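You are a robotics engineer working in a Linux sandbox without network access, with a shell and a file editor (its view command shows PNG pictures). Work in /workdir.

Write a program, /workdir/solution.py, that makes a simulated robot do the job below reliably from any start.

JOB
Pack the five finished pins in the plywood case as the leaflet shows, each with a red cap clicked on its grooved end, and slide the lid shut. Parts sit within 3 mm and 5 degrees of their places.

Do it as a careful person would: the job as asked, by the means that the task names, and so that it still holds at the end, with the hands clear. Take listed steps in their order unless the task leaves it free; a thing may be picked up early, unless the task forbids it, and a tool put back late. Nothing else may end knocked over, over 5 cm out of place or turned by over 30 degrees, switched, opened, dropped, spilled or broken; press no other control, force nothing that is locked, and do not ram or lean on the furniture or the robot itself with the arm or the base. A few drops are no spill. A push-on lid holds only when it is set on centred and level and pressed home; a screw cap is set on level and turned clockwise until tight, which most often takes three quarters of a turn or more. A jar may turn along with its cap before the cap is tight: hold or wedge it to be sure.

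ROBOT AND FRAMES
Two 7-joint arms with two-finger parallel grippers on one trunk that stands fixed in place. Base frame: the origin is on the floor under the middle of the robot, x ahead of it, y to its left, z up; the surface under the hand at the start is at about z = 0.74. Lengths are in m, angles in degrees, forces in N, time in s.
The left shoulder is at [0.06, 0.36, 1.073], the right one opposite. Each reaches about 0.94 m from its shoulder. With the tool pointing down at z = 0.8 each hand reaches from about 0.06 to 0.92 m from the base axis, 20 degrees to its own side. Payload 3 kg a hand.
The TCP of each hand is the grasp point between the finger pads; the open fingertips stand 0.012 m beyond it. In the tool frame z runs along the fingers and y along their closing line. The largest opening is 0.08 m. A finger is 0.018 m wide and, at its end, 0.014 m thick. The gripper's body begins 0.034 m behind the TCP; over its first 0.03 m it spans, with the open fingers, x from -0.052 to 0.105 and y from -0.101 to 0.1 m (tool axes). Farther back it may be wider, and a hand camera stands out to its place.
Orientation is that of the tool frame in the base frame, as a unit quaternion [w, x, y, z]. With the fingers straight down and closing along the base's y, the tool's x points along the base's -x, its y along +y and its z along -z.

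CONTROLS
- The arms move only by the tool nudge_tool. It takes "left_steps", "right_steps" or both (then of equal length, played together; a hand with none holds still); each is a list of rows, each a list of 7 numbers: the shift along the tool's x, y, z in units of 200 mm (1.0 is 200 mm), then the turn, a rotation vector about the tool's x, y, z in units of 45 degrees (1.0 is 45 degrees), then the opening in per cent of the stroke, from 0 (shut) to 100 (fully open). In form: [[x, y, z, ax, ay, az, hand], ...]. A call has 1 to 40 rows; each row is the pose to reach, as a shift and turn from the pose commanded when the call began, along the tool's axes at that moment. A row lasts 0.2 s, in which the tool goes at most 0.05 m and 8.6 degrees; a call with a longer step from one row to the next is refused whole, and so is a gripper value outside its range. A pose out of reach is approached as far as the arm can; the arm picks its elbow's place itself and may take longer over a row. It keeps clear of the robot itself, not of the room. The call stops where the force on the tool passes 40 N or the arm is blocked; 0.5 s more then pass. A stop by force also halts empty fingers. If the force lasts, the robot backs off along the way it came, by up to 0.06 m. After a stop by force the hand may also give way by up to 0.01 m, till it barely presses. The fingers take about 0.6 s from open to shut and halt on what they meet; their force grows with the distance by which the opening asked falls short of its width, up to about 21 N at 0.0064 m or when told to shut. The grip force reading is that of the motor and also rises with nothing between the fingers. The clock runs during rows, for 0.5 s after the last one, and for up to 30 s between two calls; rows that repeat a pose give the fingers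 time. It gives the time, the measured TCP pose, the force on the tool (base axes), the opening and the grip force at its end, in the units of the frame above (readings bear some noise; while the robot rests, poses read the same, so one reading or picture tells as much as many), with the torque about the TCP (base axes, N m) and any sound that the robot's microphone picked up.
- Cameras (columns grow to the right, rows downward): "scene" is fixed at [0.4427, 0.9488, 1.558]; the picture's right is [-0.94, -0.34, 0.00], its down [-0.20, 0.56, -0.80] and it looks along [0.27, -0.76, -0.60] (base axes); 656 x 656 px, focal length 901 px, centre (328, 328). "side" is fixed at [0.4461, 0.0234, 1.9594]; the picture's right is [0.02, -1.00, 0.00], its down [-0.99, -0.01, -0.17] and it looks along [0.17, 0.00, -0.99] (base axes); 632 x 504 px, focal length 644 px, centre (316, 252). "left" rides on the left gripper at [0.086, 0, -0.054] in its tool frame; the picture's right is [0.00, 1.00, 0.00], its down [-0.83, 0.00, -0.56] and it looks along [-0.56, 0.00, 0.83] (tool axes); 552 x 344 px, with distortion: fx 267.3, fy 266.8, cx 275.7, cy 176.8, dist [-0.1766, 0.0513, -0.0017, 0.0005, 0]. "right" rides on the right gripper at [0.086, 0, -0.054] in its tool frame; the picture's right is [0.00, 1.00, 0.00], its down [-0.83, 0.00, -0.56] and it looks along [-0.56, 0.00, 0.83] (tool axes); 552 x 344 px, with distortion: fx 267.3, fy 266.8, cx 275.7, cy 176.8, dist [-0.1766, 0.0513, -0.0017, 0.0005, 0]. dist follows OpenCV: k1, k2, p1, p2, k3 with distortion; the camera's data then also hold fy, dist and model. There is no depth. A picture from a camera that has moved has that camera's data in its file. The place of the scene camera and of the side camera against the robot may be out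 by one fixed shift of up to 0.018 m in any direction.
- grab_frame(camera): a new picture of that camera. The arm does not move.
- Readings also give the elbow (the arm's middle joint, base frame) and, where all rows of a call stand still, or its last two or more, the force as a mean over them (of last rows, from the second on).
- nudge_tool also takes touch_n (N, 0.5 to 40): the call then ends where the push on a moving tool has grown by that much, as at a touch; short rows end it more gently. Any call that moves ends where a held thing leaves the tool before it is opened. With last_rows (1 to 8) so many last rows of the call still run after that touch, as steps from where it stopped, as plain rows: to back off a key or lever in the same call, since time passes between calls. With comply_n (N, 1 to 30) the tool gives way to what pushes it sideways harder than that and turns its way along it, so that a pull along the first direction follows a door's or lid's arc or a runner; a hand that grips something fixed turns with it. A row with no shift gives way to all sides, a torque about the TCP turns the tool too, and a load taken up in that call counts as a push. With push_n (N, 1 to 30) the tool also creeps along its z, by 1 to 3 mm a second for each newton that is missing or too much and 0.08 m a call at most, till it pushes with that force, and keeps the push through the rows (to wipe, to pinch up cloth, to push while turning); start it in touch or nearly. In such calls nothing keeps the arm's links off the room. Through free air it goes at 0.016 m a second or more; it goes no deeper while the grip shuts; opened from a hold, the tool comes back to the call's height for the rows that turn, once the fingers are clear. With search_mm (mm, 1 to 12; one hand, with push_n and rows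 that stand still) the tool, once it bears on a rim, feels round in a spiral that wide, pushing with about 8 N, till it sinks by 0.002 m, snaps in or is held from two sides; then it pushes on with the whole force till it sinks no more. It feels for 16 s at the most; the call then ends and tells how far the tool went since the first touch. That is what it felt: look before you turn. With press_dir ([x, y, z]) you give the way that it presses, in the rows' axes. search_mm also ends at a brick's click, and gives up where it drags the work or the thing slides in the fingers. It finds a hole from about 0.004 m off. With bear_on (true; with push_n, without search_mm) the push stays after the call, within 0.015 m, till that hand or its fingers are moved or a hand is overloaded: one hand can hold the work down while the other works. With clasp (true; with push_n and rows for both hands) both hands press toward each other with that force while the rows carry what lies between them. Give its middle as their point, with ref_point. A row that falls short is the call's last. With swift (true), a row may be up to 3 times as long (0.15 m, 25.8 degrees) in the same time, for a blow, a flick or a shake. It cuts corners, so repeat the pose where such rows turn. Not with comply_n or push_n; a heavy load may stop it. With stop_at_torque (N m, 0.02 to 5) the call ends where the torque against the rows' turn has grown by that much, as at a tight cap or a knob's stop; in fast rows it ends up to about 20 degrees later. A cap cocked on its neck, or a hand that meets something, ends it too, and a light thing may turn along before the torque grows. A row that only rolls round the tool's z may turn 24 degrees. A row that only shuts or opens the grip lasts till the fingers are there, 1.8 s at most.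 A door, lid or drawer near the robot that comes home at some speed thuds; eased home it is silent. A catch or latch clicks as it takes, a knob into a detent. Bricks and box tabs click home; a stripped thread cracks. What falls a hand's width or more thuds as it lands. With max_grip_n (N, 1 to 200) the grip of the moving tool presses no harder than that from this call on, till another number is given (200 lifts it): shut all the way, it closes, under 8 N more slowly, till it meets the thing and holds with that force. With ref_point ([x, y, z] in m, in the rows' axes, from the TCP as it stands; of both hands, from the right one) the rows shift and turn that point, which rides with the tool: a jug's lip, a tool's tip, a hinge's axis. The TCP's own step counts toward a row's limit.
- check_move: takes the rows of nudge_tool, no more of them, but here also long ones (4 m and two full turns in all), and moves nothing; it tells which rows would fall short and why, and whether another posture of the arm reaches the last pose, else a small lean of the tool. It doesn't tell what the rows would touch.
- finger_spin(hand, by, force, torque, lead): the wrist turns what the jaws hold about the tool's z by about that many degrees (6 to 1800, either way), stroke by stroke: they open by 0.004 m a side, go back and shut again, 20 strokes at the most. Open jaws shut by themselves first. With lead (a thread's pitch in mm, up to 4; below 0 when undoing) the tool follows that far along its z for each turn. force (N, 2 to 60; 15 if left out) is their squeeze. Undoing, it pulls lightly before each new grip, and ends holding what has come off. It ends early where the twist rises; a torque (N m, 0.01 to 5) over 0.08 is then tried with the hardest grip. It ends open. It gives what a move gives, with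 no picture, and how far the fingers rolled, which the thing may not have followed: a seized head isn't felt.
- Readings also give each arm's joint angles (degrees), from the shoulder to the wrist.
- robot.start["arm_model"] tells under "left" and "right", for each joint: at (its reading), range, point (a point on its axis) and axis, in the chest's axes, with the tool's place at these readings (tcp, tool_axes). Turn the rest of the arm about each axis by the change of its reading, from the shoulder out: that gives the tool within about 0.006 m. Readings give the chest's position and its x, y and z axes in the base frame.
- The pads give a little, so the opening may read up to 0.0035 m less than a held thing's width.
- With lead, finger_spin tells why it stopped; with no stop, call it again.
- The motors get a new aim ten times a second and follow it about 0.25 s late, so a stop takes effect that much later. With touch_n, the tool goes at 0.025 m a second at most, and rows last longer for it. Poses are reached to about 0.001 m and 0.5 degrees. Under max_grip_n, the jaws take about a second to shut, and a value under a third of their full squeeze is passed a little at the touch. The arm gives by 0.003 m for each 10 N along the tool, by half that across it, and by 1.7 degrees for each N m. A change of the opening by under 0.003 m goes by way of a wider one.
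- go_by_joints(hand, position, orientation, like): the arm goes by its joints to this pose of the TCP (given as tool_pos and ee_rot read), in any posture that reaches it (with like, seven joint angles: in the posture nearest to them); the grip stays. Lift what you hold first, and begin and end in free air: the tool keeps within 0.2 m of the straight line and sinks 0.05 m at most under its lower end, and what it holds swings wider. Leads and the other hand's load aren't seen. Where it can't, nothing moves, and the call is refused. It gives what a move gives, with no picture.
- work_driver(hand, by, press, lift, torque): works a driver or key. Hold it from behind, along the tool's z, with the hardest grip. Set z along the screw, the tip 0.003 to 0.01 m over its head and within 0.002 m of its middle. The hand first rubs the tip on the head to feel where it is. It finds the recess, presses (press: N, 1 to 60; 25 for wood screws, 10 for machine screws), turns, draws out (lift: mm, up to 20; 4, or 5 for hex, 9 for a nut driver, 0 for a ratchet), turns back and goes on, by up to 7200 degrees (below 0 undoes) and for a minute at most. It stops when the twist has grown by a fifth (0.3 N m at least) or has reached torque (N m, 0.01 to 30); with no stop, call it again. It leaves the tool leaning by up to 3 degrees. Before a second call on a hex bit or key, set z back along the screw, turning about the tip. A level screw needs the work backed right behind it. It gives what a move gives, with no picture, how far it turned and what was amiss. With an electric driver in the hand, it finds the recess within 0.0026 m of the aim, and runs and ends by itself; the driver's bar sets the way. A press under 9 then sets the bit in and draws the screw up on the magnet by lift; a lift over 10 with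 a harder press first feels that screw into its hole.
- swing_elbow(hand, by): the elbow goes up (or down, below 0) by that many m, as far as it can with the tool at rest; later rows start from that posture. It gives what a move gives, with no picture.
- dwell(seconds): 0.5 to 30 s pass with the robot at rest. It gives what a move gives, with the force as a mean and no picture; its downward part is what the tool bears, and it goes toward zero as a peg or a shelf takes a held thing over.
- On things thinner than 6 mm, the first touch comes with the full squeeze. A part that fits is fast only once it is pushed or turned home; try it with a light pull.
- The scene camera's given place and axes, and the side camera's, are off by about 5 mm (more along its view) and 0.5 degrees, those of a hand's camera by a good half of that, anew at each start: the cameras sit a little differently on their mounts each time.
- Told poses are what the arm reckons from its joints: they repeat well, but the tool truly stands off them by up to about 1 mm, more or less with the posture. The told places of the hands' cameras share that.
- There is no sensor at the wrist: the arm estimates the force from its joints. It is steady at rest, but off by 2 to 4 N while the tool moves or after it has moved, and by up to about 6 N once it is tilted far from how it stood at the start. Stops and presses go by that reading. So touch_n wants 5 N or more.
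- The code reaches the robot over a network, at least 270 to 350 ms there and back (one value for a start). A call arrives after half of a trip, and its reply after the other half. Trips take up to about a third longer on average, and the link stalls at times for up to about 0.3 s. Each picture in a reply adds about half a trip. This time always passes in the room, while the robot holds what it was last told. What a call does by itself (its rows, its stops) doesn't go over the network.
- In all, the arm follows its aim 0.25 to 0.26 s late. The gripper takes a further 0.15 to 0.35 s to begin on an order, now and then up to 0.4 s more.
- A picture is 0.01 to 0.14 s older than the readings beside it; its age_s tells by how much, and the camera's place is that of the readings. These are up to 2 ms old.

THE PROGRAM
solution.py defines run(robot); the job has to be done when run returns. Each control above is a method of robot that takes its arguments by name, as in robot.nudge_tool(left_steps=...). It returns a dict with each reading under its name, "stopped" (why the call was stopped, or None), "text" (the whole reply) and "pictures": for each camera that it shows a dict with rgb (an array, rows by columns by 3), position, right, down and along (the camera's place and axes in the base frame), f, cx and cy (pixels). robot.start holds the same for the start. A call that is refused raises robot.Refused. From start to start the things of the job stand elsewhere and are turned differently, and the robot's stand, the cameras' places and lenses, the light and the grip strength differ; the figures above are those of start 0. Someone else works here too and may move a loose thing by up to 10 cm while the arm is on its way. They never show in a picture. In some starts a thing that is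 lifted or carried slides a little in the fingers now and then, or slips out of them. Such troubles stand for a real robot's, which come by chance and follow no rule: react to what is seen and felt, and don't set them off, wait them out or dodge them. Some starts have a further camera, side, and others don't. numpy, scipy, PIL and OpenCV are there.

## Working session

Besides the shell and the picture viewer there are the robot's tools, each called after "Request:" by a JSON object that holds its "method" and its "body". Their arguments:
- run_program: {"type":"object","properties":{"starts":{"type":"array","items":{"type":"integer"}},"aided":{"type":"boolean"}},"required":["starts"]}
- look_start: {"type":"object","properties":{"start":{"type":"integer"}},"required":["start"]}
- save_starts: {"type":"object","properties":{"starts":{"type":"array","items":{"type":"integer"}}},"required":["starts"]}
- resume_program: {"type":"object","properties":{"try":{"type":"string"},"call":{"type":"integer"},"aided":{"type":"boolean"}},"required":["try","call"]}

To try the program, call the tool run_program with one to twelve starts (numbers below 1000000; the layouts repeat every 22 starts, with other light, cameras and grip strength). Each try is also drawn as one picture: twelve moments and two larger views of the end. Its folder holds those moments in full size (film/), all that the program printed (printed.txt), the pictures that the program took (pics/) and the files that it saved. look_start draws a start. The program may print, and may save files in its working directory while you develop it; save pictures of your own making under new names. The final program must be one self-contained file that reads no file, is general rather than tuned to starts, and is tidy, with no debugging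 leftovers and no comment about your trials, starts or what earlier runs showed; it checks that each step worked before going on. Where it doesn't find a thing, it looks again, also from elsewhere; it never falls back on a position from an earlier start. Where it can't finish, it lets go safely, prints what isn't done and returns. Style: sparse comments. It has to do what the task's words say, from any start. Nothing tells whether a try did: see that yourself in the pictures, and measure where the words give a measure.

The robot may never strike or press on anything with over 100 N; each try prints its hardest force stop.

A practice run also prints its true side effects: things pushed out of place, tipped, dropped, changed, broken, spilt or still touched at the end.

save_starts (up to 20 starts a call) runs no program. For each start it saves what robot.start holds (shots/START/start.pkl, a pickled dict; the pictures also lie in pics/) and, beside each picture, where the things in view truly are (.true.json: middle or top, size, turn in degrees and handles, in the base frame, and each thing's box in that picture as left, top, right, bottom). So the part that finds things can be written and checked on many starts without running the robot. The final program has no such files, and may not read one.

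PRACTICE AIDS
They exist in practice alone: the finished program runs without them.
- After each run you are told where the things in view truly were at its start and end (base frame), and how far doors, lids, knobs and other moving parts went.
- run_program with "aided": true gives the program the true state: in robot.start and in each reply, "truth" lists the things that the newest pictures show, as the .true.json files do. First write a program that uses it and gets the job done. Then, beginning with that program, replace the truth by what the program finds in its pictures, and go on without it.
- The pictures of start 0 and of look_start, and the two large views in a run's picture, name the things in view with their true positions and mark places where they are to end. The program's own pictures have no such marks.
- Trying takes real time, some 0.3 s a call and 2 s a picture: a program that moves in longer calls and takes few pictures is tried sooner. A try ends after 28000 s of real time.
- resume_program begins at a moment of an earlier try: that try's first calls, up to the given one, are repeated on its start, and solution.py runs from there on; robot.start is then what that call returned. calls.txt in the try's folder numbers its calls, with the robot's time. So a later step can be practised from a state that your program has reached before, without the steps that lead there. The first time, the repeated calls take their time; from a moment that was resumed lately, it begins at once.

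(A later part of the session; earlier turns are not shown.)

```bash
cd /workdir; cat src/i_job.py
```

```text
# ---------------------------------------------------------------- the leaflet's steps

COMB_TILT = 7.8


class Job(Handler):
    def check_packed(self, arm, part):
        shot, bench = arm.look(), self.bench
        if part not in bench.packed:
            bench.packed.append(part)
        with suppress(Setback):
            bench.confirm(arm, bench.one('case'), 6, shot)
        if not self.review([shot], [part]):
            raise Setback(f'not all is in its place after the {part.kind} was let go', bench.one('case'))

    def lower_comb(self, arm, case, part):
        """Lower a comb into its slot; returns how far the place where it is held stays over its seat."""
        (slot, _, seat), beech = part.pose[:3, 3], part.kind == 'beech comb'
        # One end goes in first and keeps nudging its wall, so that the other clears rim and ledge.
        # The nudge turns the case a little, which takes the other end of the slot aside.
        lead, drift = (0.55 * arm.sign * np.sign(slot), 0.0) if beech else (0.0, 0.5 if slot > 0 else -1.8)

        def by_end(nudge, height, tilt=COMB_TILT, aside=0.0):
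            reach = INNER_Y + nudge - 16 * np.sin(np.radians(tilt))
            end = shift(slot + aside, arm.sign * reach, height) @ turn(z=lead) @ turn(x=-arm.sign * tilt)
            return arm.holding(case.pose @ end @ shift(y=-arm.sign * 84.5))

        def proud():
            return apply(arm.tool, (0, 0, 6))[2] - apply(inv(arm.load.grip), (0, 0, 6))[2] - TABLE - seat

        # A beech comb is turned level on the way; a black one levels itself, turning between the pads.
        arm.move(by_end(-2.5, RIM + 6), step=15)
        if beech:
            levelling = [by_end(2 + t, 42 - t, COMB_TILT * (1 - t)) for t in np.linspace(0, 1, 4)]
            way = [by_end(-2.5, 42), by_end(-1.5, 42), *levelling, by_end(2.4, 40, 0), by_end(2.4, seat - 3, 0)]
        else:
            arm.move(by_end(-2.5, RIM - 4), step=4, touch=16)
            sunk = seat - 2.5 - (84.5 + arm.load.grip[0, 3]) * np.sin(np.radians(COMB_TILT))
            way = [by_end(-2, 47), by_end(2, 43.5), by_end(4.5, 30, aside=drift), by_end(5.5, sunk, aside=drift)]
        arm.move(*way, step=3, touch=16)
        for aside, nudge in ((-2.5, 0.5), (2.5, 1.5), (0, 2)):
            if 4 < proud() < 19:
                down = case.pose @ shift(aside, arm.sign * nudge) @ inv(case.pose) @ way[-1]
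                arm.move(raised(down, arm.tool[2, 3] - down[2, 3] + 2))
                arm.move(down, step=3, touch=16)
        return proud()

    def pack_comb(self, part):
        case, arm, slot = self.bring_case(), self.fetch(part.kind), part.pose[0, 3]
        self.hover(arm, case, lambda: arm.holding(case.pose @ shift(slot, 0, RIM + 25)))
        # A comb that bears on the tops of the ribs slips in between them once it is free.
        if self.lower_comb(arm, case, part) > 16:
            raise Setback(f'the {part.kind} does not go down in its slot')
        arm.let_go(8, 60)
        arm.move(raised(arm.tool, 40), case.pose @ shift(slot - 20, 0, 135) @ DOWN)
        self.check_packed(arm, part)

    def cap_pin(self):
        arm, bench = self.fetch('cap'), self.bench
        block = bench.one('block')

        def over(pin, height):
            facing = turn(z=heading(block.pose) - 15 - arm.yaw_and_lean(arm.holding(ORIGIN))[0])
            return arm.holding(at(apply(pin, (0, 0, PIN_LENGTH + height)), facing))

        shot = self.hover(arm, block, lambda: over(bench.hole(bench.drawn), 24))
        pin = fit([shot], 'pin', bench.hole(bench.drawn), (1, 1, 0, 1.5, 1.5, 0), (0, 0, 0, 2, 2, 0), others=[block, arm.held()])
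        if pin.score < 0.55:
            raise Setback('the next pin is not plain to see', block)
        arm.move(over(pin.pose, 5), step=10)
        arm.settle(over(pin.pose, 5))
        arm.move(over(pin.pose, -18), step=5, touch=12)
        if 'snap' not in arm.heard:
            raise Setback('the cap did not click')
        bench.capped = True
        arm.let_go(10)

    def side_pose(self, pin):
        obstacles = np.concatenate([t.cloud() for t in self.bench.around() if apart(t.pose, pin) > 3 or t.kind == 'block'])
        tools = [at(pin[:3, 3], turn(z=azimuth + 180)) @ inv(PIN_GRIP) for azimuth in (-50, -60, -40, -70, -30)]
        return max(tools, key=lambda tool: min(4, *[clearance(tool @ shift(z=-back), 36, obstacles) for back in (0, 45)]))

    def draw_pin(self):
        """Take the capped pin out of the block from the side and turn it level."""
        arm, bench = self.left, self.bench
        block, hole = bench.one('block'), bench.hole(bench.drawn)
        ready = self.side_pose(hole) @ shift(z=-45)
        self.park(self.right)
        arm.jaws = 36.0
        arm.rise(SWING_LEVEL)
        arm.swing(raised(ready, SWING_LEVEL - ready[2, 3]), SIDE_POSTURE)
        arm.move(ready)
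        pin = fit([arm.look()], 'capped pin', hole, (3, 3, 0.5, 1.5, 1.5, 0), (3, 3, 0, 0, 0, 0), others=[block])
        if pin.score < 0.6:
            raise Setback('the capped pin is not where it was', block)
        tool = shift(*apply(pin.pose, (0, 0, 82)) - apply(hole, (0, 0, 82))) @ ready @ shift(z=45)
        arm.move(tool @ shift(z=-25))
        if not arm.move(tool, step=5, touch=10):
            raise Setback('the fingers met something by the pin', block)
        arm.close_on(Load('capped pin', PIN_GRIP, 12.0))
        bench.drawn, bench.capped = bench.drawn + 1, False
        arm.move(raised(arm.tool, 35), step=10)
        self.upright(arm)
        return arm

    def pack_pin(self, part):
        bench, case = self.bench, self.bench.one('case')
        # A pin that has fallen out of the fingers' reach waits until the block is empty, unless it is in the case.
        loose = [pin for pin in bench.all(part.kind)
                 if not bench.pins() or covers(case.pose, case.shape.size, pin.cloud(), 0) or self.choose_grasp([pin])]
        if not loose and not bench.capped:
            self.cap_pin()
        case = self.bring_case()
        arm, release = self.fetch(part.kind) if loose else self.draw_pin(), pin_release(part.pose[1, 3])
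        self.hover(arm, case, lambda: arm.holding(case.pose @ raised(release, 65)))
        tool = arm.holding(case.pose @ release)
        arm.move(raised(tool, 38), step=15)
        arm.settle(raised(tool, 38), 0.5)
        if not arm.move(tool, step=5, touch=8) and arm.tool[2, 3] > tool[2, 3] + 2.5:
            raise Setback('the hand met something on the way into the case')
        arm.let_go(3.7, 65)
        self.check_packed(arm, part)

    def shut_lid(self, part):
        case, arm = self.bring_case(), self.fetch(part.kind)

        def by_nose(x, height, dip=0.0):
            return arm.holding(case.pose @ shift(x, 0, LEDGE + height) @ turn(y=dip) @ shift(x=-83.5))

        self.hover(arm, case, lambda: by_nose(150, 60))
        arm.move(by_nose(-83, 40), by_nose(-83, 10, 2))
        self.check_load(arm, arm.look())
        arm.move(by_nose(-83, -1, 2), step=4)
        arm.move(by_nose(-68, -0.5, 2), by_nose(-35, 0, 1.4), step=5, touch=20)
        # Pushed with the fingers loose, the lid cannot bind in its grooves. Once it is shut, the case gives way.
        arm.jaws = arm.load.width + 5
        arm.move(by_nose(-35, -1, 0.5))
        arm.move(by_nose(INNER_X + 8, 0), step=5, touch=20)
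        case.pose = case.pose @ shift(x=5)
        self.leave_lid(arm, case)

    def leave_lid(self, arm, case):
        arm.let_go(14, 50)
        arm.move(arm.within_reach(case.pose @ across(arm, -10, -70, 230)))
        self.check_packed(arm, LID)

    def push_home(self):
        """Push the case back toward where it stood, by the handle of its shut lid."""
        arm, case = self.right, self.bench.one('case')
        hold, others = next(holds(arm, 'lid')), [thing for thing in self.bench.loose if thing is not case]
        handle, home, self.home = LID.pose @ hold.tool, self.home, None
        for place in (slid(case.pose, home, share) for share in np.linspace(1, 0.1, 19)):
            if arm.stretch(place @ handle) < EASY_STRETCH and not in_the_way(others, case.pose, place, 2):
                break
        else:
            return
        if (inv(case.pose) @ place)[0, 3] < 5:
            return
        arm.jaws = hold.opening
        self.go(arm, raised(case.pose @ handle, 28))
        if not arm.move(case.pose @ handle, step=5, touch=10):
            raise Setback("the fingers met something by the lid's handle")
        arm.set_jaws(0)
        arm.move(place @ handle, step=8)
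        case.pose = place
        self.leave_lid(arm, case)

    def pack_next(self):
        part = self.bench.todo()[0]
        {'capped pin': self.pack_pin, 'lid': self.shut_lid}.get(part.kind, self.pack_comb)(part)

    def work(self):
        """Pack part after part; after a setback draw back, empty the hands and see where things are."""
        setbacks, doubted, unsettled = Counter(), [], False
        while self.bench.todo() or self.home is not None:
            try:
                if unsettled:
                    self.draw_back()
                    while doubted:
                        self.doubt(doubted.pop())
                    self.empty_hands()
                self.account()
                unsettled = False
                if self.bench.todo():
                    self.pack_next()
                elif self.home is not None:
                    self.push_home()
            except Setback as setback:
                print(f'Setback: {setback}.')
                unsettled = True
                doubted += filter(None, [setback.doubted])
                setbacks[len(self.bench.packed)] += 1
                if max(setbacks.values()) > 8 or sum(setbacks.values()) > 24:
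                    raise Impasse('there were too many setbacks') from None

    def finish(self):
        for step in (self.draw_back, self.empty_hands, self.draw_back):
            with suppress(Setback):
                step()


def run(robot):
    job = Job(robot)
    try:
        job.work()
    except Impasse as reason:
        left = ', '.join(f'{count} x {kind}' for kind, count in Counter(part.kind for part in job.bench.todo()).items())
        print(f'Not done, as {reason}.', f'Still to go in: {left}.' if left else 'The case is shut, but not back in its place.')
    job.finish()
```

```bash
cd /workdir; cp solution.py /tmp/final_064.py; md5sum solution.py
```

```text
4d042c237921eb1ae4581a2d6838297e  solution.py
```

Request:
{"method": "run_program", "body": {"starts": [316,317,318,319,320,321,322,323,324,325,326,327]}}

```text
start 316: the program ran to its end; ended at 723 s after 333 calls; force stops 0; side effects: none; picture: runs/064_start316/film.png
truly, at the start (base frame, m): plywood case middle [0.78, -0.042, 0.769], turned -81.0 degrees; beech comb middle [0.8, -0.266, 0.75], turned -95.0 degrees; black comb middle [0.846, 0.202, 0.748], turned -84.0 degrees; beech comb middle [0.903, -0.279, 0.75], turned -89.0 degrees; black comb middle [0.886, 0.193, 0.748], turned -90.0 degrees; finished steel pin middle [0.744, 0.306, 0.823], turned -83.0 degrees; finished steel pin middle [0.749, 0.261, 0.823], turned -83.0 degrees; finished steel pin middle [0.755, 0.217, 0.823], turned -83.0 degrees; finished steel pin middle [0.76, 0.172, 0.823], turned -83.0 degrees; finished steel pin middle [0.765, 0.127, 0.823], turned -83.0 degrees; sliding plywood lid middle [0.671, -0.312, 0.752], turned -79.0 degrees; red end cap middle [0.624, 0.333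, 0.749], turned -70.0 degrees; red end cap middle [0.722, 0.362, 0.749], turned -79.0 degrees; red end cap middle [0.565, 0.173, 0.749], turned -122.0 degrees; red end cap middle [0.607, 0.088, 0.749], turned -76.0 degrees; red end cap middle [0.646, 0.173, 0.749], turned -97.0 degrees
truly, at the end (base frame, m): plywood case middle [0.778, -0.041, 0.769], turned -81.0 degrees; beech comb middle [0.816, -0.035, 0.756], turned -81.0 degrees; black comb middle [0.816, -0.035, 0.775], turned -81.0 degrees; beech comb middle [0.74, -0.047, 0.756], turned -81.0 degrees; black comb middle [0.741, -0.047, 0.775], turned -81.0 degrees; finished steel pin middle [0.767, 0.022, 0.766], turned -81.0 degrees; finished steel pin middle [0.787, -0.105, 0.766], turned -81.0 degrees; finished steel pin middle [0.772, -0.01, 0.766], turned -81.0 degrees; finished steel pin middle [0.782, -0.073, 0.766], turned -81.0 degrees; finished steel pin middle [0.777, -0.042, 0.766], turned -81.0 degrees; sliding plywood lid middle [0.774, -0.042, 0.798], turned -81.0 degrees; red end cap middle [0.84, 0.001, 0.766], turned -81.0 degrees; red end cap middle [0.845, -0.03, 0.766], turned 99.0 degrees; red end cap middle [0.835, 0.033, 0.766], turned -81.0 degrees; red end cap middle [0.85, -0.062, 0.766], turned 99.0 degrees; red end cap middle [0.855, -0.094, 0.766], turned -81.0 degrees
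Setback: the beech comb does not go down in its slot.
Setback: the black comb is not plain to see in the fingers.

start 317: the program ran to its end; ended at 676 s after 317 calls; force stops 0; side effects: none; picture: runs/064_start317/film.png
truly, at the start (base frame, m): plywood case middle [0.832, 0.0, 0.769], turned -91.0 degrees; beech comb middle [0.778, -0.215, 0.75], turned -78.0 degrees; black comb middle [0.83, 0.217, 0.748], turned -90.0 degrees; beech comb middle [0.843, -0.253, 0.75], turned -98.0 degrees; black comb middle [0.894, 0.258, 0.748], turned -91.0 degrees; finished steel pin middle [0.697, 0.328, 0.823], turned -86.0 degrees; finished steel pin middle [0.7, 0.283, 0.823], turned -86.0 degrees; finished steel pin middle [0.703, 0.238, 0.823], turned -86.0 degrees; finished steel pin middle [0.706, 0.193, 0.823], turned -86.0 degrees; finished steel pin middle [0.709, 0.149, 0.823], turned -86.0 degrees; sliding plywood lid middle [0.64, -0.317, 0.752], turned -81.0 degrees; red end cap middle [0.576, 0.361, 0.749], turned -103.0 degrees; red end cap middle [0.588, 0.318, 0.749], turned -85.0 degrees; red end cap middle [0.559, 0.19, 0.749], turned -86.0 degrees; red end cap middle [0.608, 0.234, 0.749], turned -118.0 degrees; red end cap middle [0.704, 0.045, 0.749], turned -115.0 degrees
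truly, at the end (base frame, m): plywood case middle [0.82, -0.003, 0.769], turned -91.0 degrees; beech comb middle [0.858, -0.003, 0.756], turned -91.0 degrees; black comb middle [0.858, -0.003, 0.775], turned -91.0 degrees; beech comb middle [0.782, -0.002, 0.756], turned -91.0 degrees; black comb middle [0.782, -0.002, 0.775], turned -91.0 degrees; finished steel pin middle [0.82, 0.061, 0.766], turned -91.0 degrees; finished steel pin middle [0.818, -0.067, 0.766], turned -91.0 degrees; finished steel pin middle [0.82, 0.029, 0.766], turned -91.0 degrees; finished steel pin middle [0.818, -0.035, 0.766], turned -91.0 degrees; finished steel pin middle [0.819, -0.003, 0.766], turned -91.0 degrees; sliding plywood lid middle [0.816, -0.002, 0.798], turned -91.0 degrees; red end cap middle [0.889, 0.028, 0.766], turned -91.0 degrees; red end cap middle [0.887, -0.036, 0.766], turned -91.0 degrees; red end cap middle [0.889, 0.06, 0.766], turned -91.0 degrees; red end cap middle [0.887, -0.068, 0.766], turned -91.0 degrees; red end cap middle [0.888, -0.004, 0.766], turned -91.0 degrees

start 318: the program ran to its end; ended at 858 s after 389 calls; force stops 0; side effects: none; picture: runs/064_start318/film.png
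truly, at the start (base frame, m): plywood case middle [0.791, -0.032, 0.769], turned -90.0 degrees; beech comb middle [0.806, -0.263, 0.75], turned -86.0 degrees; black comb middle [0.823, 0.24, 0.748], turned -71.0 degrees; beech comb middle [0.889, -0.269, 0.75], turned -112.0 degrees; black comb middle [0.937, 0.241, 0.748], turned -88.0 degrees; finished steel pin middle [0.719, 0.305, 0.823], turned -89.0 degrees; finished steel pin middle [0.72, 0.26, 0.823], turned -89.0 degrees; finished steel pin middle [0.72, 0.215, 0.823], turned -89.0 degrees; finished steel pin middle [0.72, 0.17, 0.823], turned -89.0 degrees; finished steel pin middle [0.721, 0.125, 0.823], turned -89.0 degrees; sliding plywood lid middle [0.643, -0.253, 0.752], turned -95.0 degrees; red end cap middle [0.583, 0.238, 0.749], turned -91.0 degrees; red end cap middle [0.626, 0.288, 0.749], turned -60.0 degrees; red end cap middle [0.584, 0.274, 0.749], turned -124.0 degrees; red end cap middle [0.555, 0.155, 0.749], turned -97.0 degrees; red end cap middle [0.555, 0.113, 0.749], turned -80.0 degrees
truly, at the end (base frame, m): plywood case middle [0.791, -0.032, 0.769], turned -91.0 degrees; beech comb middle [0.829, -0.032, 0.756], turned -91.0 degrees; black comb middle [0.753, -0.031, 0.775], turned 89.0 degrees; beech comb middle [0.753, -0.031, 0.756], turned -91.0 degrees; black comb middle [0.829, -0.032, 0.775], turned -91.0 degrees; finished steel pin middle [0.791, 0.032, 0.766], turned -91.0 degrees; finished steel pin middle [0.789, -0.096, 0.766], turned -91.0 degrees; finished steel pin middle [0.79, 0.0, 0.766], turned -91.0 degrees; finished steel pin middle [0.789, -0.064, 0.766], turned -91.0 degrees; finished steel pin middle [0.791, -0.032, 0.766], turned -91.0 degrees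; sliding plywood lid middle [0.787, -0.031, 0.798], turned -91.0 degrees; red end cap middle [0.858, -0.065, 0.766], turned 89.0 degrees; red end cap middle [0.86, 0.031, 0.766], turned -91.0 degrees; red end cap middle [0.86, -0.033, 0.766], turned -91.0 degrees; red end cap middle [0.858, -0.097, 0.766], turned -91.0 degrees; red end cap middle [0.859, -0.001, 0.766], turned -91.0 degrees

start 319: the program ran to its end; ended at 692 s after 332 calls; force stops 0; side effects: none; picture: runs/064_start319/film.png
truly, at the start (base frame, m): plywood case middle [0.789, -0.021, 0.769], turned -106.0 degrees; beech comb middle [0.797, -0.297, 0.75], turned -92.0 degrees; black comb middle [0.847, 0.243, 0.748], turned -87.0 degrees; beech comb middle [0.845, -0.273, 0.75], turned -91.0 degrees; black comb middle [0.919, 0.207, 0.748], turned -87.0 degrees; finished steel pin middle [0.727, 0.335, 0.823], turned -79.0 degrees; finished steel pin middle [0.735, 0.291, 0.823], turned -79.0 degrees; finished steel pin middle [0.744, 0.247, 0.823], turned -79.0 degrees; finished steel pin middle [0.753, 0.202, 0.823], turned -79.0 degrees; finished steel pin middle [0.761, 0.158, 0.823], turned -79.0 degrees; sliding plywood lid middle [0.655, -0.293, 0.752], turned -108.0 degrees; red end cap middle [0.619, 0.349, 0.749], turned -83.0 degrees; red end cap middle [0.591, 0.282, 0.749], turned -99.0 degrees; red end cap middle [0.568, 0.222, 0.749], turned -66.0 degrees; red end cap middle [0.638, 0.213, 0.749], turned -109.0 degrees; red end cap middle [0.597, 0.089, 0.749], turned -51.0 degrees
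truly, at the end (base frame, m): plywood case middle [0.789, -0.022, 0.769], turned -106.0 degrees; beech comb middle [0.825, -0.032, 0.756], turned -106.0 degrees; black comb middle [0.825, -0.032, 0.775], turned 74.0 degrees; beech comb middle [0.752, -0.011, 0.756], turned -106.0 degrees; black comb middle [0.752, -0.011, 0.775], turned -106.0 degrees; finished steel pin middle [0.805, 0.04, 0.766], turned -106.0 degrees; finished steel pin middle [0.77, -0.083, 0.766], turned -106.0 degrees; finished steel pin middle [0.796, 0.01, 0.766], turned -106.0 degrees; finished steel pin middle [0.779, -0.052, 0.766], turned -106.0 degrees; finished steel pin middle [0.787, -0.021, 0.766], turned -106.0 degrees; sliding plywood lid middle [0.784, -0.02, 0.798], turned -106.0 degrees; red end cap middle [0.846, -0.071, 0.766], turned -106.0 degrees; red end cap middle [0.862, -0.009, 0.766], turned -106.0 degrees; red end cap middle [0.836, -0.101, 0.766], turned -106.0 degrees; red end cap middle [0.872, 0.022, 0.766], turned -106.0 degrees; red end cap middle [0.853, -0.04, 0.766], turned 74.0 degrees
Setback: the capped pin has shifted in the fingers.

start 320: the program ran to its end; ended at 688 s after 310 calls; force stops 0; side effects: none; picture: runs/064_start320/film.png
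truly, at the start (base frame, m): plywood case middle [0.755, -0.026, 0.769], turned -97.0 degrees; beech comb middle [0.793, -0.25, 0.75], turned -91.0 degrees; black comb middle [0.833, 0.251, 0.748], turned -78.0 degrees; beech comb middle [0.889, -0.268, 0.75], turned -79.0 degrees; black comb middle [0.898, 0.194, 0.748], turned -83.0 degrees; finished steel pin middle [0.749, 0.314, 0.823], turned -95.0 degrees; finished steel pin middle [0.745, 0.269, 0.823], turned -95.0 degrees; finished steel pin middle [0.741, 0.224, 0.823], turned -95.0 degrees; finished steel pin middle [0.737, 0.179, 0.823], turned -95.0 degrees; finished steel pin middle [0.733, 0.134, 0.823], turned -95.0 degrees; sliding plywood lid middle [0.646, -0.302, 0.752], turned -103.0 degrees; red end cap middle [0.727, 0.384, 0.749], turned -78.0 degrees; red end cap middle [0.578, 0.316, 0.749], turned -115.0 degrees; red end cap middle [0.668, 0.278, 0.749], turned -66.0 degrees; red end cap middle [0.63, 0.194, 0.749], turned -76.0 degrees; red end cap middle [0.639, 0.127, 0.749], turned -122.0 degrees
truly, at the end (base frame, m): plywood case middle [0.693, -0.032, 0.769], turned -96.0 degrees; beech comb middle [0.732, -0.036, 0.756], turned -96.0 degrees; black comb middle [0.731, -0.036, 0.775], turned -96.0 degrees; beech comb middle [0.656, -0.028, 0.756], turned -96.0 degrees; black comb middle [0.656, -0.028, 0.775], turned -96.0 degrees; finished steel pin middle [0.7, 0.032, 0.766], turned -96.0 degrees; finished steel pin middle [0.687, -0.096, 0.766], turned -96.0 degrees; finished steel pin middle [0.696, 0.0, 0.766], turned -96.0 degrees; finished steel pin middle [0.689, -0.064, 0.766], turned -96.0 degrees; finished steel pin middle [0.693, -0.032, 0.766], turned -96.0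 degrees; sliding plywood lid middle [0.689, -0.032, 0.798], turned -96.0 degrees; red end cap middle [0.758, -0.071, 0.766], turned -96.0 degrees; red end cap middle [0.756, -0.103, 0.766], turned -96.0 degrees; red end cap middle [0.765, -0.007, 0.766], turned -96.0 degrees; red end cap middle [0.769, 0.025, 0.766], turned -96.0 degrees; red end cap middle [0.761, -0.039, 0.766], turned -96.0 degrees

start 321: the program ran to its end; ended at 681 s after 310 calls; force stops 0; side effects: none; picture: runs/064_start321/film.png
truly, at the start (base frame, m): plywood case middle [0.787, -0.019, 0.769], turned -121.0 degrees; beech comb middle [0.882, -0.287, 0.75], turned -87.0 degrees; black comb middle [0.802, 0.249, 0.748], turned -77.0 degrees; beech comb middle [0.81, -0.294, 0.75], turned -78.0 degrees; black comb middle [0.861, 0.258, 0.748], turned -96.0 degrees; finished steel pin middle [0.717, 0.364, 0.823], turned -94.0 degrees; finished steel pin middle [0.714, 0.319, 0.823], turned -94.0 degrees; finished steel pin middle [0.711, 0.274, 0.823], turned -94.0 degrees; finished steel pin middle [0.709, 0.229, 0.823], turned -94.0 degrees; finished steel pin middle [0.706, 0.184, 0.823], turned -94.0 degrees; sliding plywood lid middle [0.683, -0.371, 0.752], turned -93.0 degrees; red end cap middle [0.589, 0.315, 0.749], turned -55.0 degrees; red end cap middle [0.569, 0.261, 0.749], turned -99.0 degrees; red end cap middle [0.568, 0.181, 0.749], turned -84.0 degrees; red end cap middle [0.622, 0.097, 0.749], turned -92.0 degrees; red end cap middle [0.635, 0.133, 0.749], turned -65.0 degrees
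truly, at the end (base frame, m): plywood case middle [0.786, -0.02, 0.769], turned -122.0 degrees; beech comb middle [0.754, 0.0, 0.756], turned -122.0 degrees; black comb middle [0.819, -0.04, 0.775], turned -122.0 degrees; beech comb middle [0.819, -0.04, 0.756], turned -122.0 degrees; black comb middle [0.754, 0.0, 0.775], turned -122.0 degrees; finished steel pin middle [0.82, 0.034, 0.766], turned -122.0 degrees; finished steel pin middle [0.752, -0.074, 0.766], turned -122.0 degrees; finished steel pin middle [0.803, 0.007, 0.766], turned -122.0 degrees; finished steel pin middle [0.769, -0.047, 0.766], turned -122.0 degrees; finished steel pin middle [0.785, -0.019, 0.766], turned -122.0 degrees; sliding plywood lid middle [0.783, -0.017, 0.798], turned -122.0 degrees; red end cap middle [0.861, -0.029, 0.766], turned -122.0 degrees; red end cap middle [0.879, -0.002, 0.766], turned -122.0 degrees; red end cap middle [0.81, -0.11, 0.766], turned -122.0 degrees; red end cap middle [0.828, -0.083, 0.766], turned 58.0 degrees; red end cap middle [0.844, -0.056, 0.766], turned -122.0 degrees

start 322: the program ran to its end; ended at 784 s after 354 calls; force stops 0; side effects: none; picture: runs/064_start322/film.png
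truly, at the start (base frame, m): plywood case middle [0.781, -0.022, 0.769], turned -118.0 degrees; beech comb middle [0.782, -0.263, 0.75], turned -92.0 degrees; black comb middle [0.852, 0.252, 0.748], turned -89.0 degrees; beech comb middle [0.932, -0.261, 0.75], turned -77.0 degrees; black comb middle [0.907, 0.217, 0.748], turned -101.0 degrees; finished steel pin middle [0.7, 0.338, 0.823], turned -84.0 degrees; finished steel pin middle [0.705, 0.294, 0.823], turned -84.0 degrees; finished steel pin middle [0.71, 0.249, 0.823], turned -84.0 degrees; finished steel pin middle [0.715, 0.204, 0.823], turned -84.0 degrees; finished steel pin middle [0.72, 0.159, 0.823], turned -84.0 degrees; sliding plywood lid middle [0.657, -0.318, 0.752], turned -80.0 degrees; red end cap middle [0.678, 0.394, 0.749], turned -79.0 degrees; red end cap middle [0.563, 0.237, 0.749], turned -61.0 degrees; red end cap middle [0.55, 0.168, 0.749], turned -87.0 degrees; red end cap middle [0.627, 0.214, 0.749], turned -124.0 degrees; red end cap middle [0.626, 0.055, 0.749], turned -70.0 degrees
truly, at the end (base frame, m): plywood case middle [0.781, -0.023, 0.769], turned -118.0 degrees; beech comb middle [0.814, -0.041, 0.756], turned -118.0 degrees; black comb middle [0.814, -0.041, 0.775], turned -118.0 degrees; beech comb middle [0.747, -0.005, 0.756], turned 62.0 degrees; black comb middle [0.747, -0.005, 0.775], turned -118.0 degrees; finished steel pin middle [0.809, 0.034, 0.766], turned -118.0 degrees; finished steel pin middle [0.75, -0.079, 0.766], turned -118.0 degrees; finished steel pin middle [0.795, 0.006, 0.766], turned -118.0 degrees; finished steel pin middle [0.765, -0.051, 0.766], turned -118.0 degrees; finished steel pin middle [0.779, -0.023, 0.766], turned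 -118.0 degrees; sliding plywood lid middle [0.777, -0.021, 0.798], turned -118.0 degrees; red end cap middle [0.84, -0.055, 0.766], turned 62.0 degrees; red end cap middle [0.811, -0.111, 0.766], turned -118.0 degrees; red end cap middle [0.87, 0.002, 0.766], turned -118.0 degrees; red end cap middle [0.826, -0.083, 0.766], turned -118.0 degrees; red end cap middle [0.856, -0.027, 0.766], turned -118.0 degrees

start 323: the program ran to its end; ended at 663 s after 320 calls; force stops 0; side effects: none; picture: runs/064_start323/film.png
truly, at the start (base frame, m): plywood case middle [0.752, -0.009, 0.769], turned -93.0 degrees; beech comb middle [0.802, -0.239, 0.75], turned -89.0 degrees; black comb middle [0.81, 0.206, 0.748], turned -101.0 degrees; beech comb middle [0.87, -0.289, 0.75], turned -68.0 degrees; black comb middle [0.866, 0.27, 0.748], turned -94.0 degrees; finished steel pin middle [0.724, 0.316, 0.823], turned -96.0 degrees; finished steel pin middle [0.719, 0.271, 0.823], turned -96.0 degrees; finished steel pin middle [0.714, 0.227, 0.823], turned -96.0 degrees; finished steel pin middle [0.71, 0.182, 0.823], turned -96.0 degrees; finished steel pin middle [0.705, 0.137, 0.823], turned -96.0 degrees; sliding plywood lid middle [0.659, -0.261, 0.752], turned -84.0 degrees; red end cap middle [0.701, 0.411, 0.749], turned -63.0 degrees; red end cap middle [0.64, 0.286, 0.749], turned -69.0 degrees; red end cap middle [0.633, 0.118, 0.749], turned -88.0 degrees; red end cap middle [0.586, 0.218, 0.749], turned -115.0 degrees; red end cap middle [0.576, 0.084, 0.749], turned -53.0 degrees
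truly, at the end (base frame, m): plywood case middle [0.751, -0.008, 0.769], turned -93.0 degrees; beech comb middle [0.789, -0.011, 0.756], turned -93.0 degrees; black comb middle [0.789, -0.011, 0.775], turned -93.0 degrees; beech comb middle [0.713, -0.006, 0.756], turned 87.0 degrees; black comb middle [0.713, -0.006, 0.775], turned -93.0 degrees; finished steel pin middle [0.753, 0.055, 0.766], turned -93.0 degrees; finished steel pin middle [0.746, -0.072, 0.766], turned -93.0 degrees; finished steel pin middle [0.752, 0.023, 0.766], turned -93.0 degrees; finished steel pin middle [0.748, -0.04, 0.766], turned -93.0 degrees; finished steel pin middle [0.75, -0.008, 0.766], turned -93.0 degrees; sliding plywood lid middle [0.747, -0.008, 0.798], turned -93.0 degrees; red end cap middle [0.821, 0.02, 0.766], turned -93.0 degrees; red end cap middle [0.815, -0.076, 0.766], turned -93.0 degrees; red end cap middle [0.819, -0.012, 0.766], turned -93.0 degrees; red end cap middle [0.822, 0.052, 0.766], turned -93.0 degrees; red end cap middle [0.817, -0.044, 0.766], turned 87.0 degrees

start 324: the program ran to its end; ended at 678 s after 316 calls; force stops 0; side effects: none; picture: runs/064_start324/film.png
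truly, at the start (base frame, m): plywood case middle [0.793, -0.028, 0.769], turned -112.0 degrees; beech comb middle [0.802, -0.269, 0.75], turned -89.0 degrees; black comb middle [0.915, 0.241, 0.748], turned -94.0 degrees; beech comb middle [0.893, -0.25, 0.75], turned -112.0 degrees; black comb middle [0.82, 0.246, 0.748], turned -64.0 degrees; finished steel pin middle [0.719, 0.351, 0.823], turned -97.0 degrees; finished steel pin middle [0.713, 0.307, 0.823], turned -97.0 degrees; finished steel pin middle [0.708, 0.262, 0.823], turned -97.0 degrees; finished steel pin middle [0.703, 0.217, 0.823], turned -97.0 degrees; finished steel pin middle [0.697, 0.173, 0.823], turned -97.0 degrees; sliding plywood lid middle [0.67, -0.324, 0.752], turned -83.0 degrees; red end cap middle [0.592, 0.269, 0.749], turned -105.0 degrees; red end cap middle [0.631, 0.316, 0.749], turned -66.0 degrees; red end cap middle [0.585, 0.23, 0.749], turned -85.0 degrees; red end cap middle [0.582, 0.153, 0.749], turned -71.0 degrees; red end cap middle [0.614, 0.195, 0.749], turned -97.0 degrees
truly, at the end (base frame, m): plywood case middle [0.792, -0.028, 0.769], turned -111.0 degrees; beech comb middle [0.828, -0.042, 0.756], turned -111.0 degrees; black comb middle [0.757, -0.014, 0.775], turned -111.0 degrees; beech comb middle [0.757, -0.014, 0.756], turned -111.0 degrees; black comb middle [0.828, -0.042, 0.775], turned -111.0 degrees; finished steel pin middle [0.815, 0.032, 0.766], turned -111.0 degrees; finished steel pin middle [0.768, -0.087, 0.766], turned -111.0 degrees; finished steel pin middle [0.803, 0.002, 0.766], turned -111.0 degrees; finished steel pin middle [0.78, -0.057, 0.766], turned -111.0 degrees; finished steel pin middle [0.791, -0.027, 0.766],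 turned -111.0 degrees; sliding plywood lid middle [0.788, -0.026, 0.798], turned -111.0 degrees; red end cap middle [0.856, -0.053, 0.766], turned -111.0 degrees; red end cap middle [0.879, 0.007, 0.766], turned -111.0 degrees; red end cap middle [0.844, -0.083, 0.766], turned -112.0 degrees; red end cap middle [0.832, -0.112, 0.766], turned -111.0 degrees; red end cap middle [0.867, -0.023, 0.766], turned -111.0 degrees

start 325: the program ran to its end; ended at 710 s after 333 calls; force stops 0; side effects: none; picture: runs/064_start325/film.png
truly, at the start (base frame, m): plywood case middle [0.809, -0.049, 0.769], turned -89.0 degrees; beech comb middle [0.673, -0.127, 0.75], turned -108.0 degrees; black comb middle [0.818, 0.266, 0.748], turned -83.0 degrees; beech comb middle [0.824, -0.255, 0.75], turned -119.0 degrees; black comb middle [0.87, 0.156, 0.748], turned -90.0 degrees; finished steel pin middle [0.745, 0.3, 0.823], turned -100.0 degrees; finished steel pin middle [0.737, 0.256, 0.823], turned -100.0 degrees; finished steel pin middle [0.729, 0.211, 0.823], turned -100.0 degrees; finished steel pin middle [0.72, 0.167, 0.823], turned -100.0 degrees; finished steel pin middle [0.712, 0.123, 0.823], turned -100.0 degrees; sliding plywood lid middle [0.642, -0.359, 0.752], turned -98.0 degrees; red end cap middle [0.644, 0.358, 0.749], turned -111.0 degrees; red end cap middle [0.598, 0.236, 0.749], turned -95.0 degrees; red end cap middle [0.616, 0.293, 0.749], turned -87.0 degrees; red end cap middle [0.599, 0.071, 0.749], turned -76.0 degrees; red end cap middle [0.555, 0.095, 0.749], turned -68.0 degrees
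truly, at the end (base frame, m): plywood case middle [0.808, -0.049, 0.769], turned -89.0 degrees; beech comb middle [0.77, -0.05, 0.756], turned -89.0 degrees; black comb middle [0.847, -0.049, 0.775], turned -89.0 degrees; beech comb middle [0.847, -0.049, 0.756], turned -89.0 degrees; black comb middle [0.77, -0.05, 0.775], turned -89.0 degrees; finished steel pin middle [0.808, 0.014, 0.766], turned -89.0 degrees; finished steel pin middle [0.808, -0.114, 0.766], turned -89.0 degrees; finished steel pin middle [0.807, -0.018, 0.766], turned -89.0 degrees; finished steel pin middle [0.808, -0.082, 0.766], turned -89.0 degrees; finished steel pin middle [0.807, -0.05, 0.766], turned -89.0 degrees; sliding plywood lid middle [0.804, -0.049, 0.798], turned -89.0 degrees; red end cap middle [0.876, -0.017, 0.766], turned -89.0 degrees; red end cap middle [0.877, 0.015, 0.766], turned -89.0 degrees; red end cap middle [0.877, -0.113, 0.766], turned -89.0 degrees; red end cap middle [0.876, -0.049, 0.766], turned 91.0 degrees; red end cap middle [0.877, -0.081, 0.766], turned -89.0 degrees
Setback: the fingers met something by the black comb.

start 326: the program ran to its end; ended at 680 s after 322 calls; force stops 0; side effects: none; picture: runs/064_start326/film.png
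truly, at the start (base frame, m): plywood case middle [0.777, -0.028, 0.769], turned -99.0 degrees; beech comb middle [0.784, -0.276, 0.75], turned -91.0 degrees; black comb middle [0.84, 0.227, 0.748], turned -86.0 degrees; beech comb middle [0.871, -0.292, 0.75], turned -59.0 degrees; black comb middle [0.927, 0.236, 0.748], turned -80.0 degrees; finished steel pin middle [0.748, 0.301, 0.823], turned -87.0 degrees; finished steel pin middle [0.751, 0.256, 0.823], turned -87.0 degrees; finished steel pin middle [0.753, 0.211, 0.823], turned -87.0 degrees; finished steel pin middle [0.756, 0.166, 0.823], turned -87.0 degrees; finished steel pin middle [0.758, 0.121, 0.823], turned -87.0 degrees; sliding plywood lid middle [0.643, -0.258, 0.752], turned -90.0 degrees; red end cap middle [0.68, 0.299, 0.749], turned -124.0 degrees; red end cap middle [0.565, 0.26, 0.749], turned -109.0 degrees; red end cap middle [0.567, 0.166, 0.749], turned -54.0 degrees; red end cap middle [0.634, 0.251, 0.749], turned -91.0 degrees; red end cap middle [0.555, 0.082, 0.749], turned -105.0 degrees
truly, at the end (base frame, m): plywood case middle [0.777, -0.028, 0.769], turned -99.0 degrees; beech comb middle [0.815, -0.034, 0.756], turned -99.0 degrees; black comb middle [0.814, -0.034, 0.775], turned -99.0 degrees; beech comb middle [0.739, -0.022, 0.756], turned 81.0 degrees; black comb middle [0.739, -0.022, 0.775], turned -99.0 degrees; finished steel pin middle [0.785, 0.036, 0.766], turned -99.0 degrees; finished steel pin middle [0.766, -0.091, 0.766], turned -99.0 degrees; finished steel pin middle [0.78, 0.004, 0.766], turned -99.0 degrees; finished steel pin middle [0.77, -0.059, 0.766], turned -99.0 degrees; finished steel pin middle [0.775, -0.028, 0.766], turned -99.0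 degrees; sliding plywood lid middle [0.773, -0.027, 0.798], turned -99.0 degrees; red end cap middle [0.838, -0.07, 0.766], turned -99.0 degrees; red end cap middle [0.848, -0.007, 0.766], turned -99.0 degrees; red end cap middle [0.853, 0.025, 0.766], turned 81.0 degrees; red end cap middle [0.834, -0.102, 0.766], turned -99.0 degrees; red end cap middle [0.843, -0.038, 0.766], turned -99.0 degrees

start 327: the program ran to its end; ended at 725 s after 325 calls; force stops 0; side effects: none; picture: runs/064_start327/film.png
truly, at the start (base frame, m): plywood case middle [0.763, -0.044, 0.769], turned -82.0 degrees; beech comb middle [0.79, -0.263, 0.75], turned -88.0 degrees; black comb middle [0.829, 0.262, 0.748], turned -104.0 degrees; beech comb middle [0.919, -0.218, 0.75], turned -87.0 degrees; black comb middle [0.9, 0.198, 0.748], turned -83.0 degrees; finished steel pin middle [0.741, 0.364, 0.823], turned -89.0 degrees; finished steel pin middle [0.742, 0.319, 0.823], turned -89.0 degrees; finished steel pin middle [0.743, 0.274, 0.823], turned -89.0 degrees; finished steel pin middle [0.744, 0.229, 0.823], turned -89.0 degrees; finished steel pin middle [0.746, 0.184, 0.823], turned -89.0 degrees; sliding plywood lid middle [0.632, -0.31, 0.752], turned -88.0 degrees; red end cap middle [0.758, 0.424, 0.749], turned -102.0 degrees; red end cap middle [0.58, 0.308, 0.749], turned -102.0 degrees; red end cap middle [0.587, 0.113, 0.749], turned -101.0 degrees; red end cap middle [0.617, 0.24, 0.749], turned -106.0 degrees; red end cap middle [0.604, 0.021, 0.749], turned -54.0 degrees
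truly, at the end (base frame, m): plywood case middle [0.763, -0.044, 0.769], turned -82.0 degrees; beech comb middle [0.801, -0.039, 0.756], turned -82.0 degrees; black comb middle [0.801, -0.039, 0.775], turned -82.0 degrees; beech comb middle [0.725, -0.049, 0.756], turned -82.0 degrees; black comb middle [0.725, -0.049, 0.775], turned -82.0 degrees; finished steel pin middle [0.754, 0.019, 0.766], turned -82.0 degrees; finished steel pin middle [0.772, -0.107, 0.766], turned -82.0 degrees; finished steel pin middle [0.758, -0.013, 0.766], turned -82.0 degrees; finished steel pin middle [0.767, -0.076, 0.766], turned -82.0 degrees; finished steel pin middle [0.763, -0.044, 0.766], turned -82.0 degrees; sliding plywood lid middle [0.759, -0.045, 0.798], turned -82.0 degrees; red end cap middle [0.835, -0.066, 0.766], turned 98.0 degrees; red end cap middle [0.841, -0.098, 0.766], turned -82.0 degrees; red end cap middle [0.826, -0.003, 0.766], turned -82.0 degrees; red end cap middle [0.822, 0.029, 0.766], turned -82.0 degrees; red end cap middle [0.831, -0.035, 0.766], turned -82.0 degrees
```

```bash
cd /workdir; ls runs/064_start320 | head; cat runs/064_start320/printed.txt | head; head -30 runs/064_start320/calls.txt | cut -c1-150; tail -22 runs/064_start320/calls.txt | cut -c1-150; ls runs/064_start320/pics | head -20; ls runs/064_start320/film
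```

```text
calls.txt
film
film.png
pics
printed.txt
solution.py
1 2.9 s nudge_tool
2 6.3 s nudge_tool
3 6.6 s grab_frame
4 10.7 s nudge_tool
5 11.1 s grab_frame
6 14.7 s nudge_tool
7 15.1 s grab_frame
8 19.5 s nudge_tool
9 19.9 s grab_frame
10 25.3 s nudge_tool
11 29.2 s nudge_tool
12 29.6 s grab_frame
13 33.2 s nudge_tool
14 33.6 s grab_frame
15 37.4 s nudge_tool
16 37.8 s grab_frame
17 42.2 s nudge_tool
18 42.6 s grab_frame
19 47.1 s nudge_tool
20 47.5 s grab_frame
21 50.9 s nudge_tool
22 51.4 s grab_frame
23 54.0 s nudge_tool
24 56.0 s nudge_tool
25 57.6 s nudge_tool
26 59.7 s nudge_tool
27 61.2 s nudge_tool
28 63.1 s nudge_tool
29 64.8 s nudge_tool
30 65.2 s grab_frame
289 637.9 s nudge_tool
290 642.0 s nudge_tool
291 642.4 s grab_frame
292 648.1 s nudge_tool
293 652.0 s nudge_tool
294 652.4 s grab_frame
295 654.3 s nudge_tool
296 656.4 s nudge_tool
297 658.0 s nudge_tool
298 659.7 s nudge_tool
299 663.0 s nudge_tool
300 663.4 s grab_frame
301 667.7 s nudge_tool
302 668.0 s grab_frame
303 671.2 s nudge_tool
304 674.1 s nudge_tool
305 675.5 s nudge_tool
306 681.4 s nudge_tool
307 683.0 s nudge_tool
308 684.9 s nudge_tool
309 687.1 s nudge_tool
310 687.5 s grab_frame
000_left.json
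000_left.png
000_right.json
000_right.png
000_scene.json
000_scene.png
000_side.json
000_side.png
004_left.json
004_left.png
006_left.json
006_left.png
009_left.json
009_left.png
011_left.json
011_left.png
016_right.json
016_right.png
019_right.json
019_right.png
00_0s.png
01_25s.png
02_54s.png
03_92s.png
04_122s.png
05_160s.png
06_202s.png
07_261s.png
08_327s.png
09_455s.png
10_562s.png
11_688s.png
```

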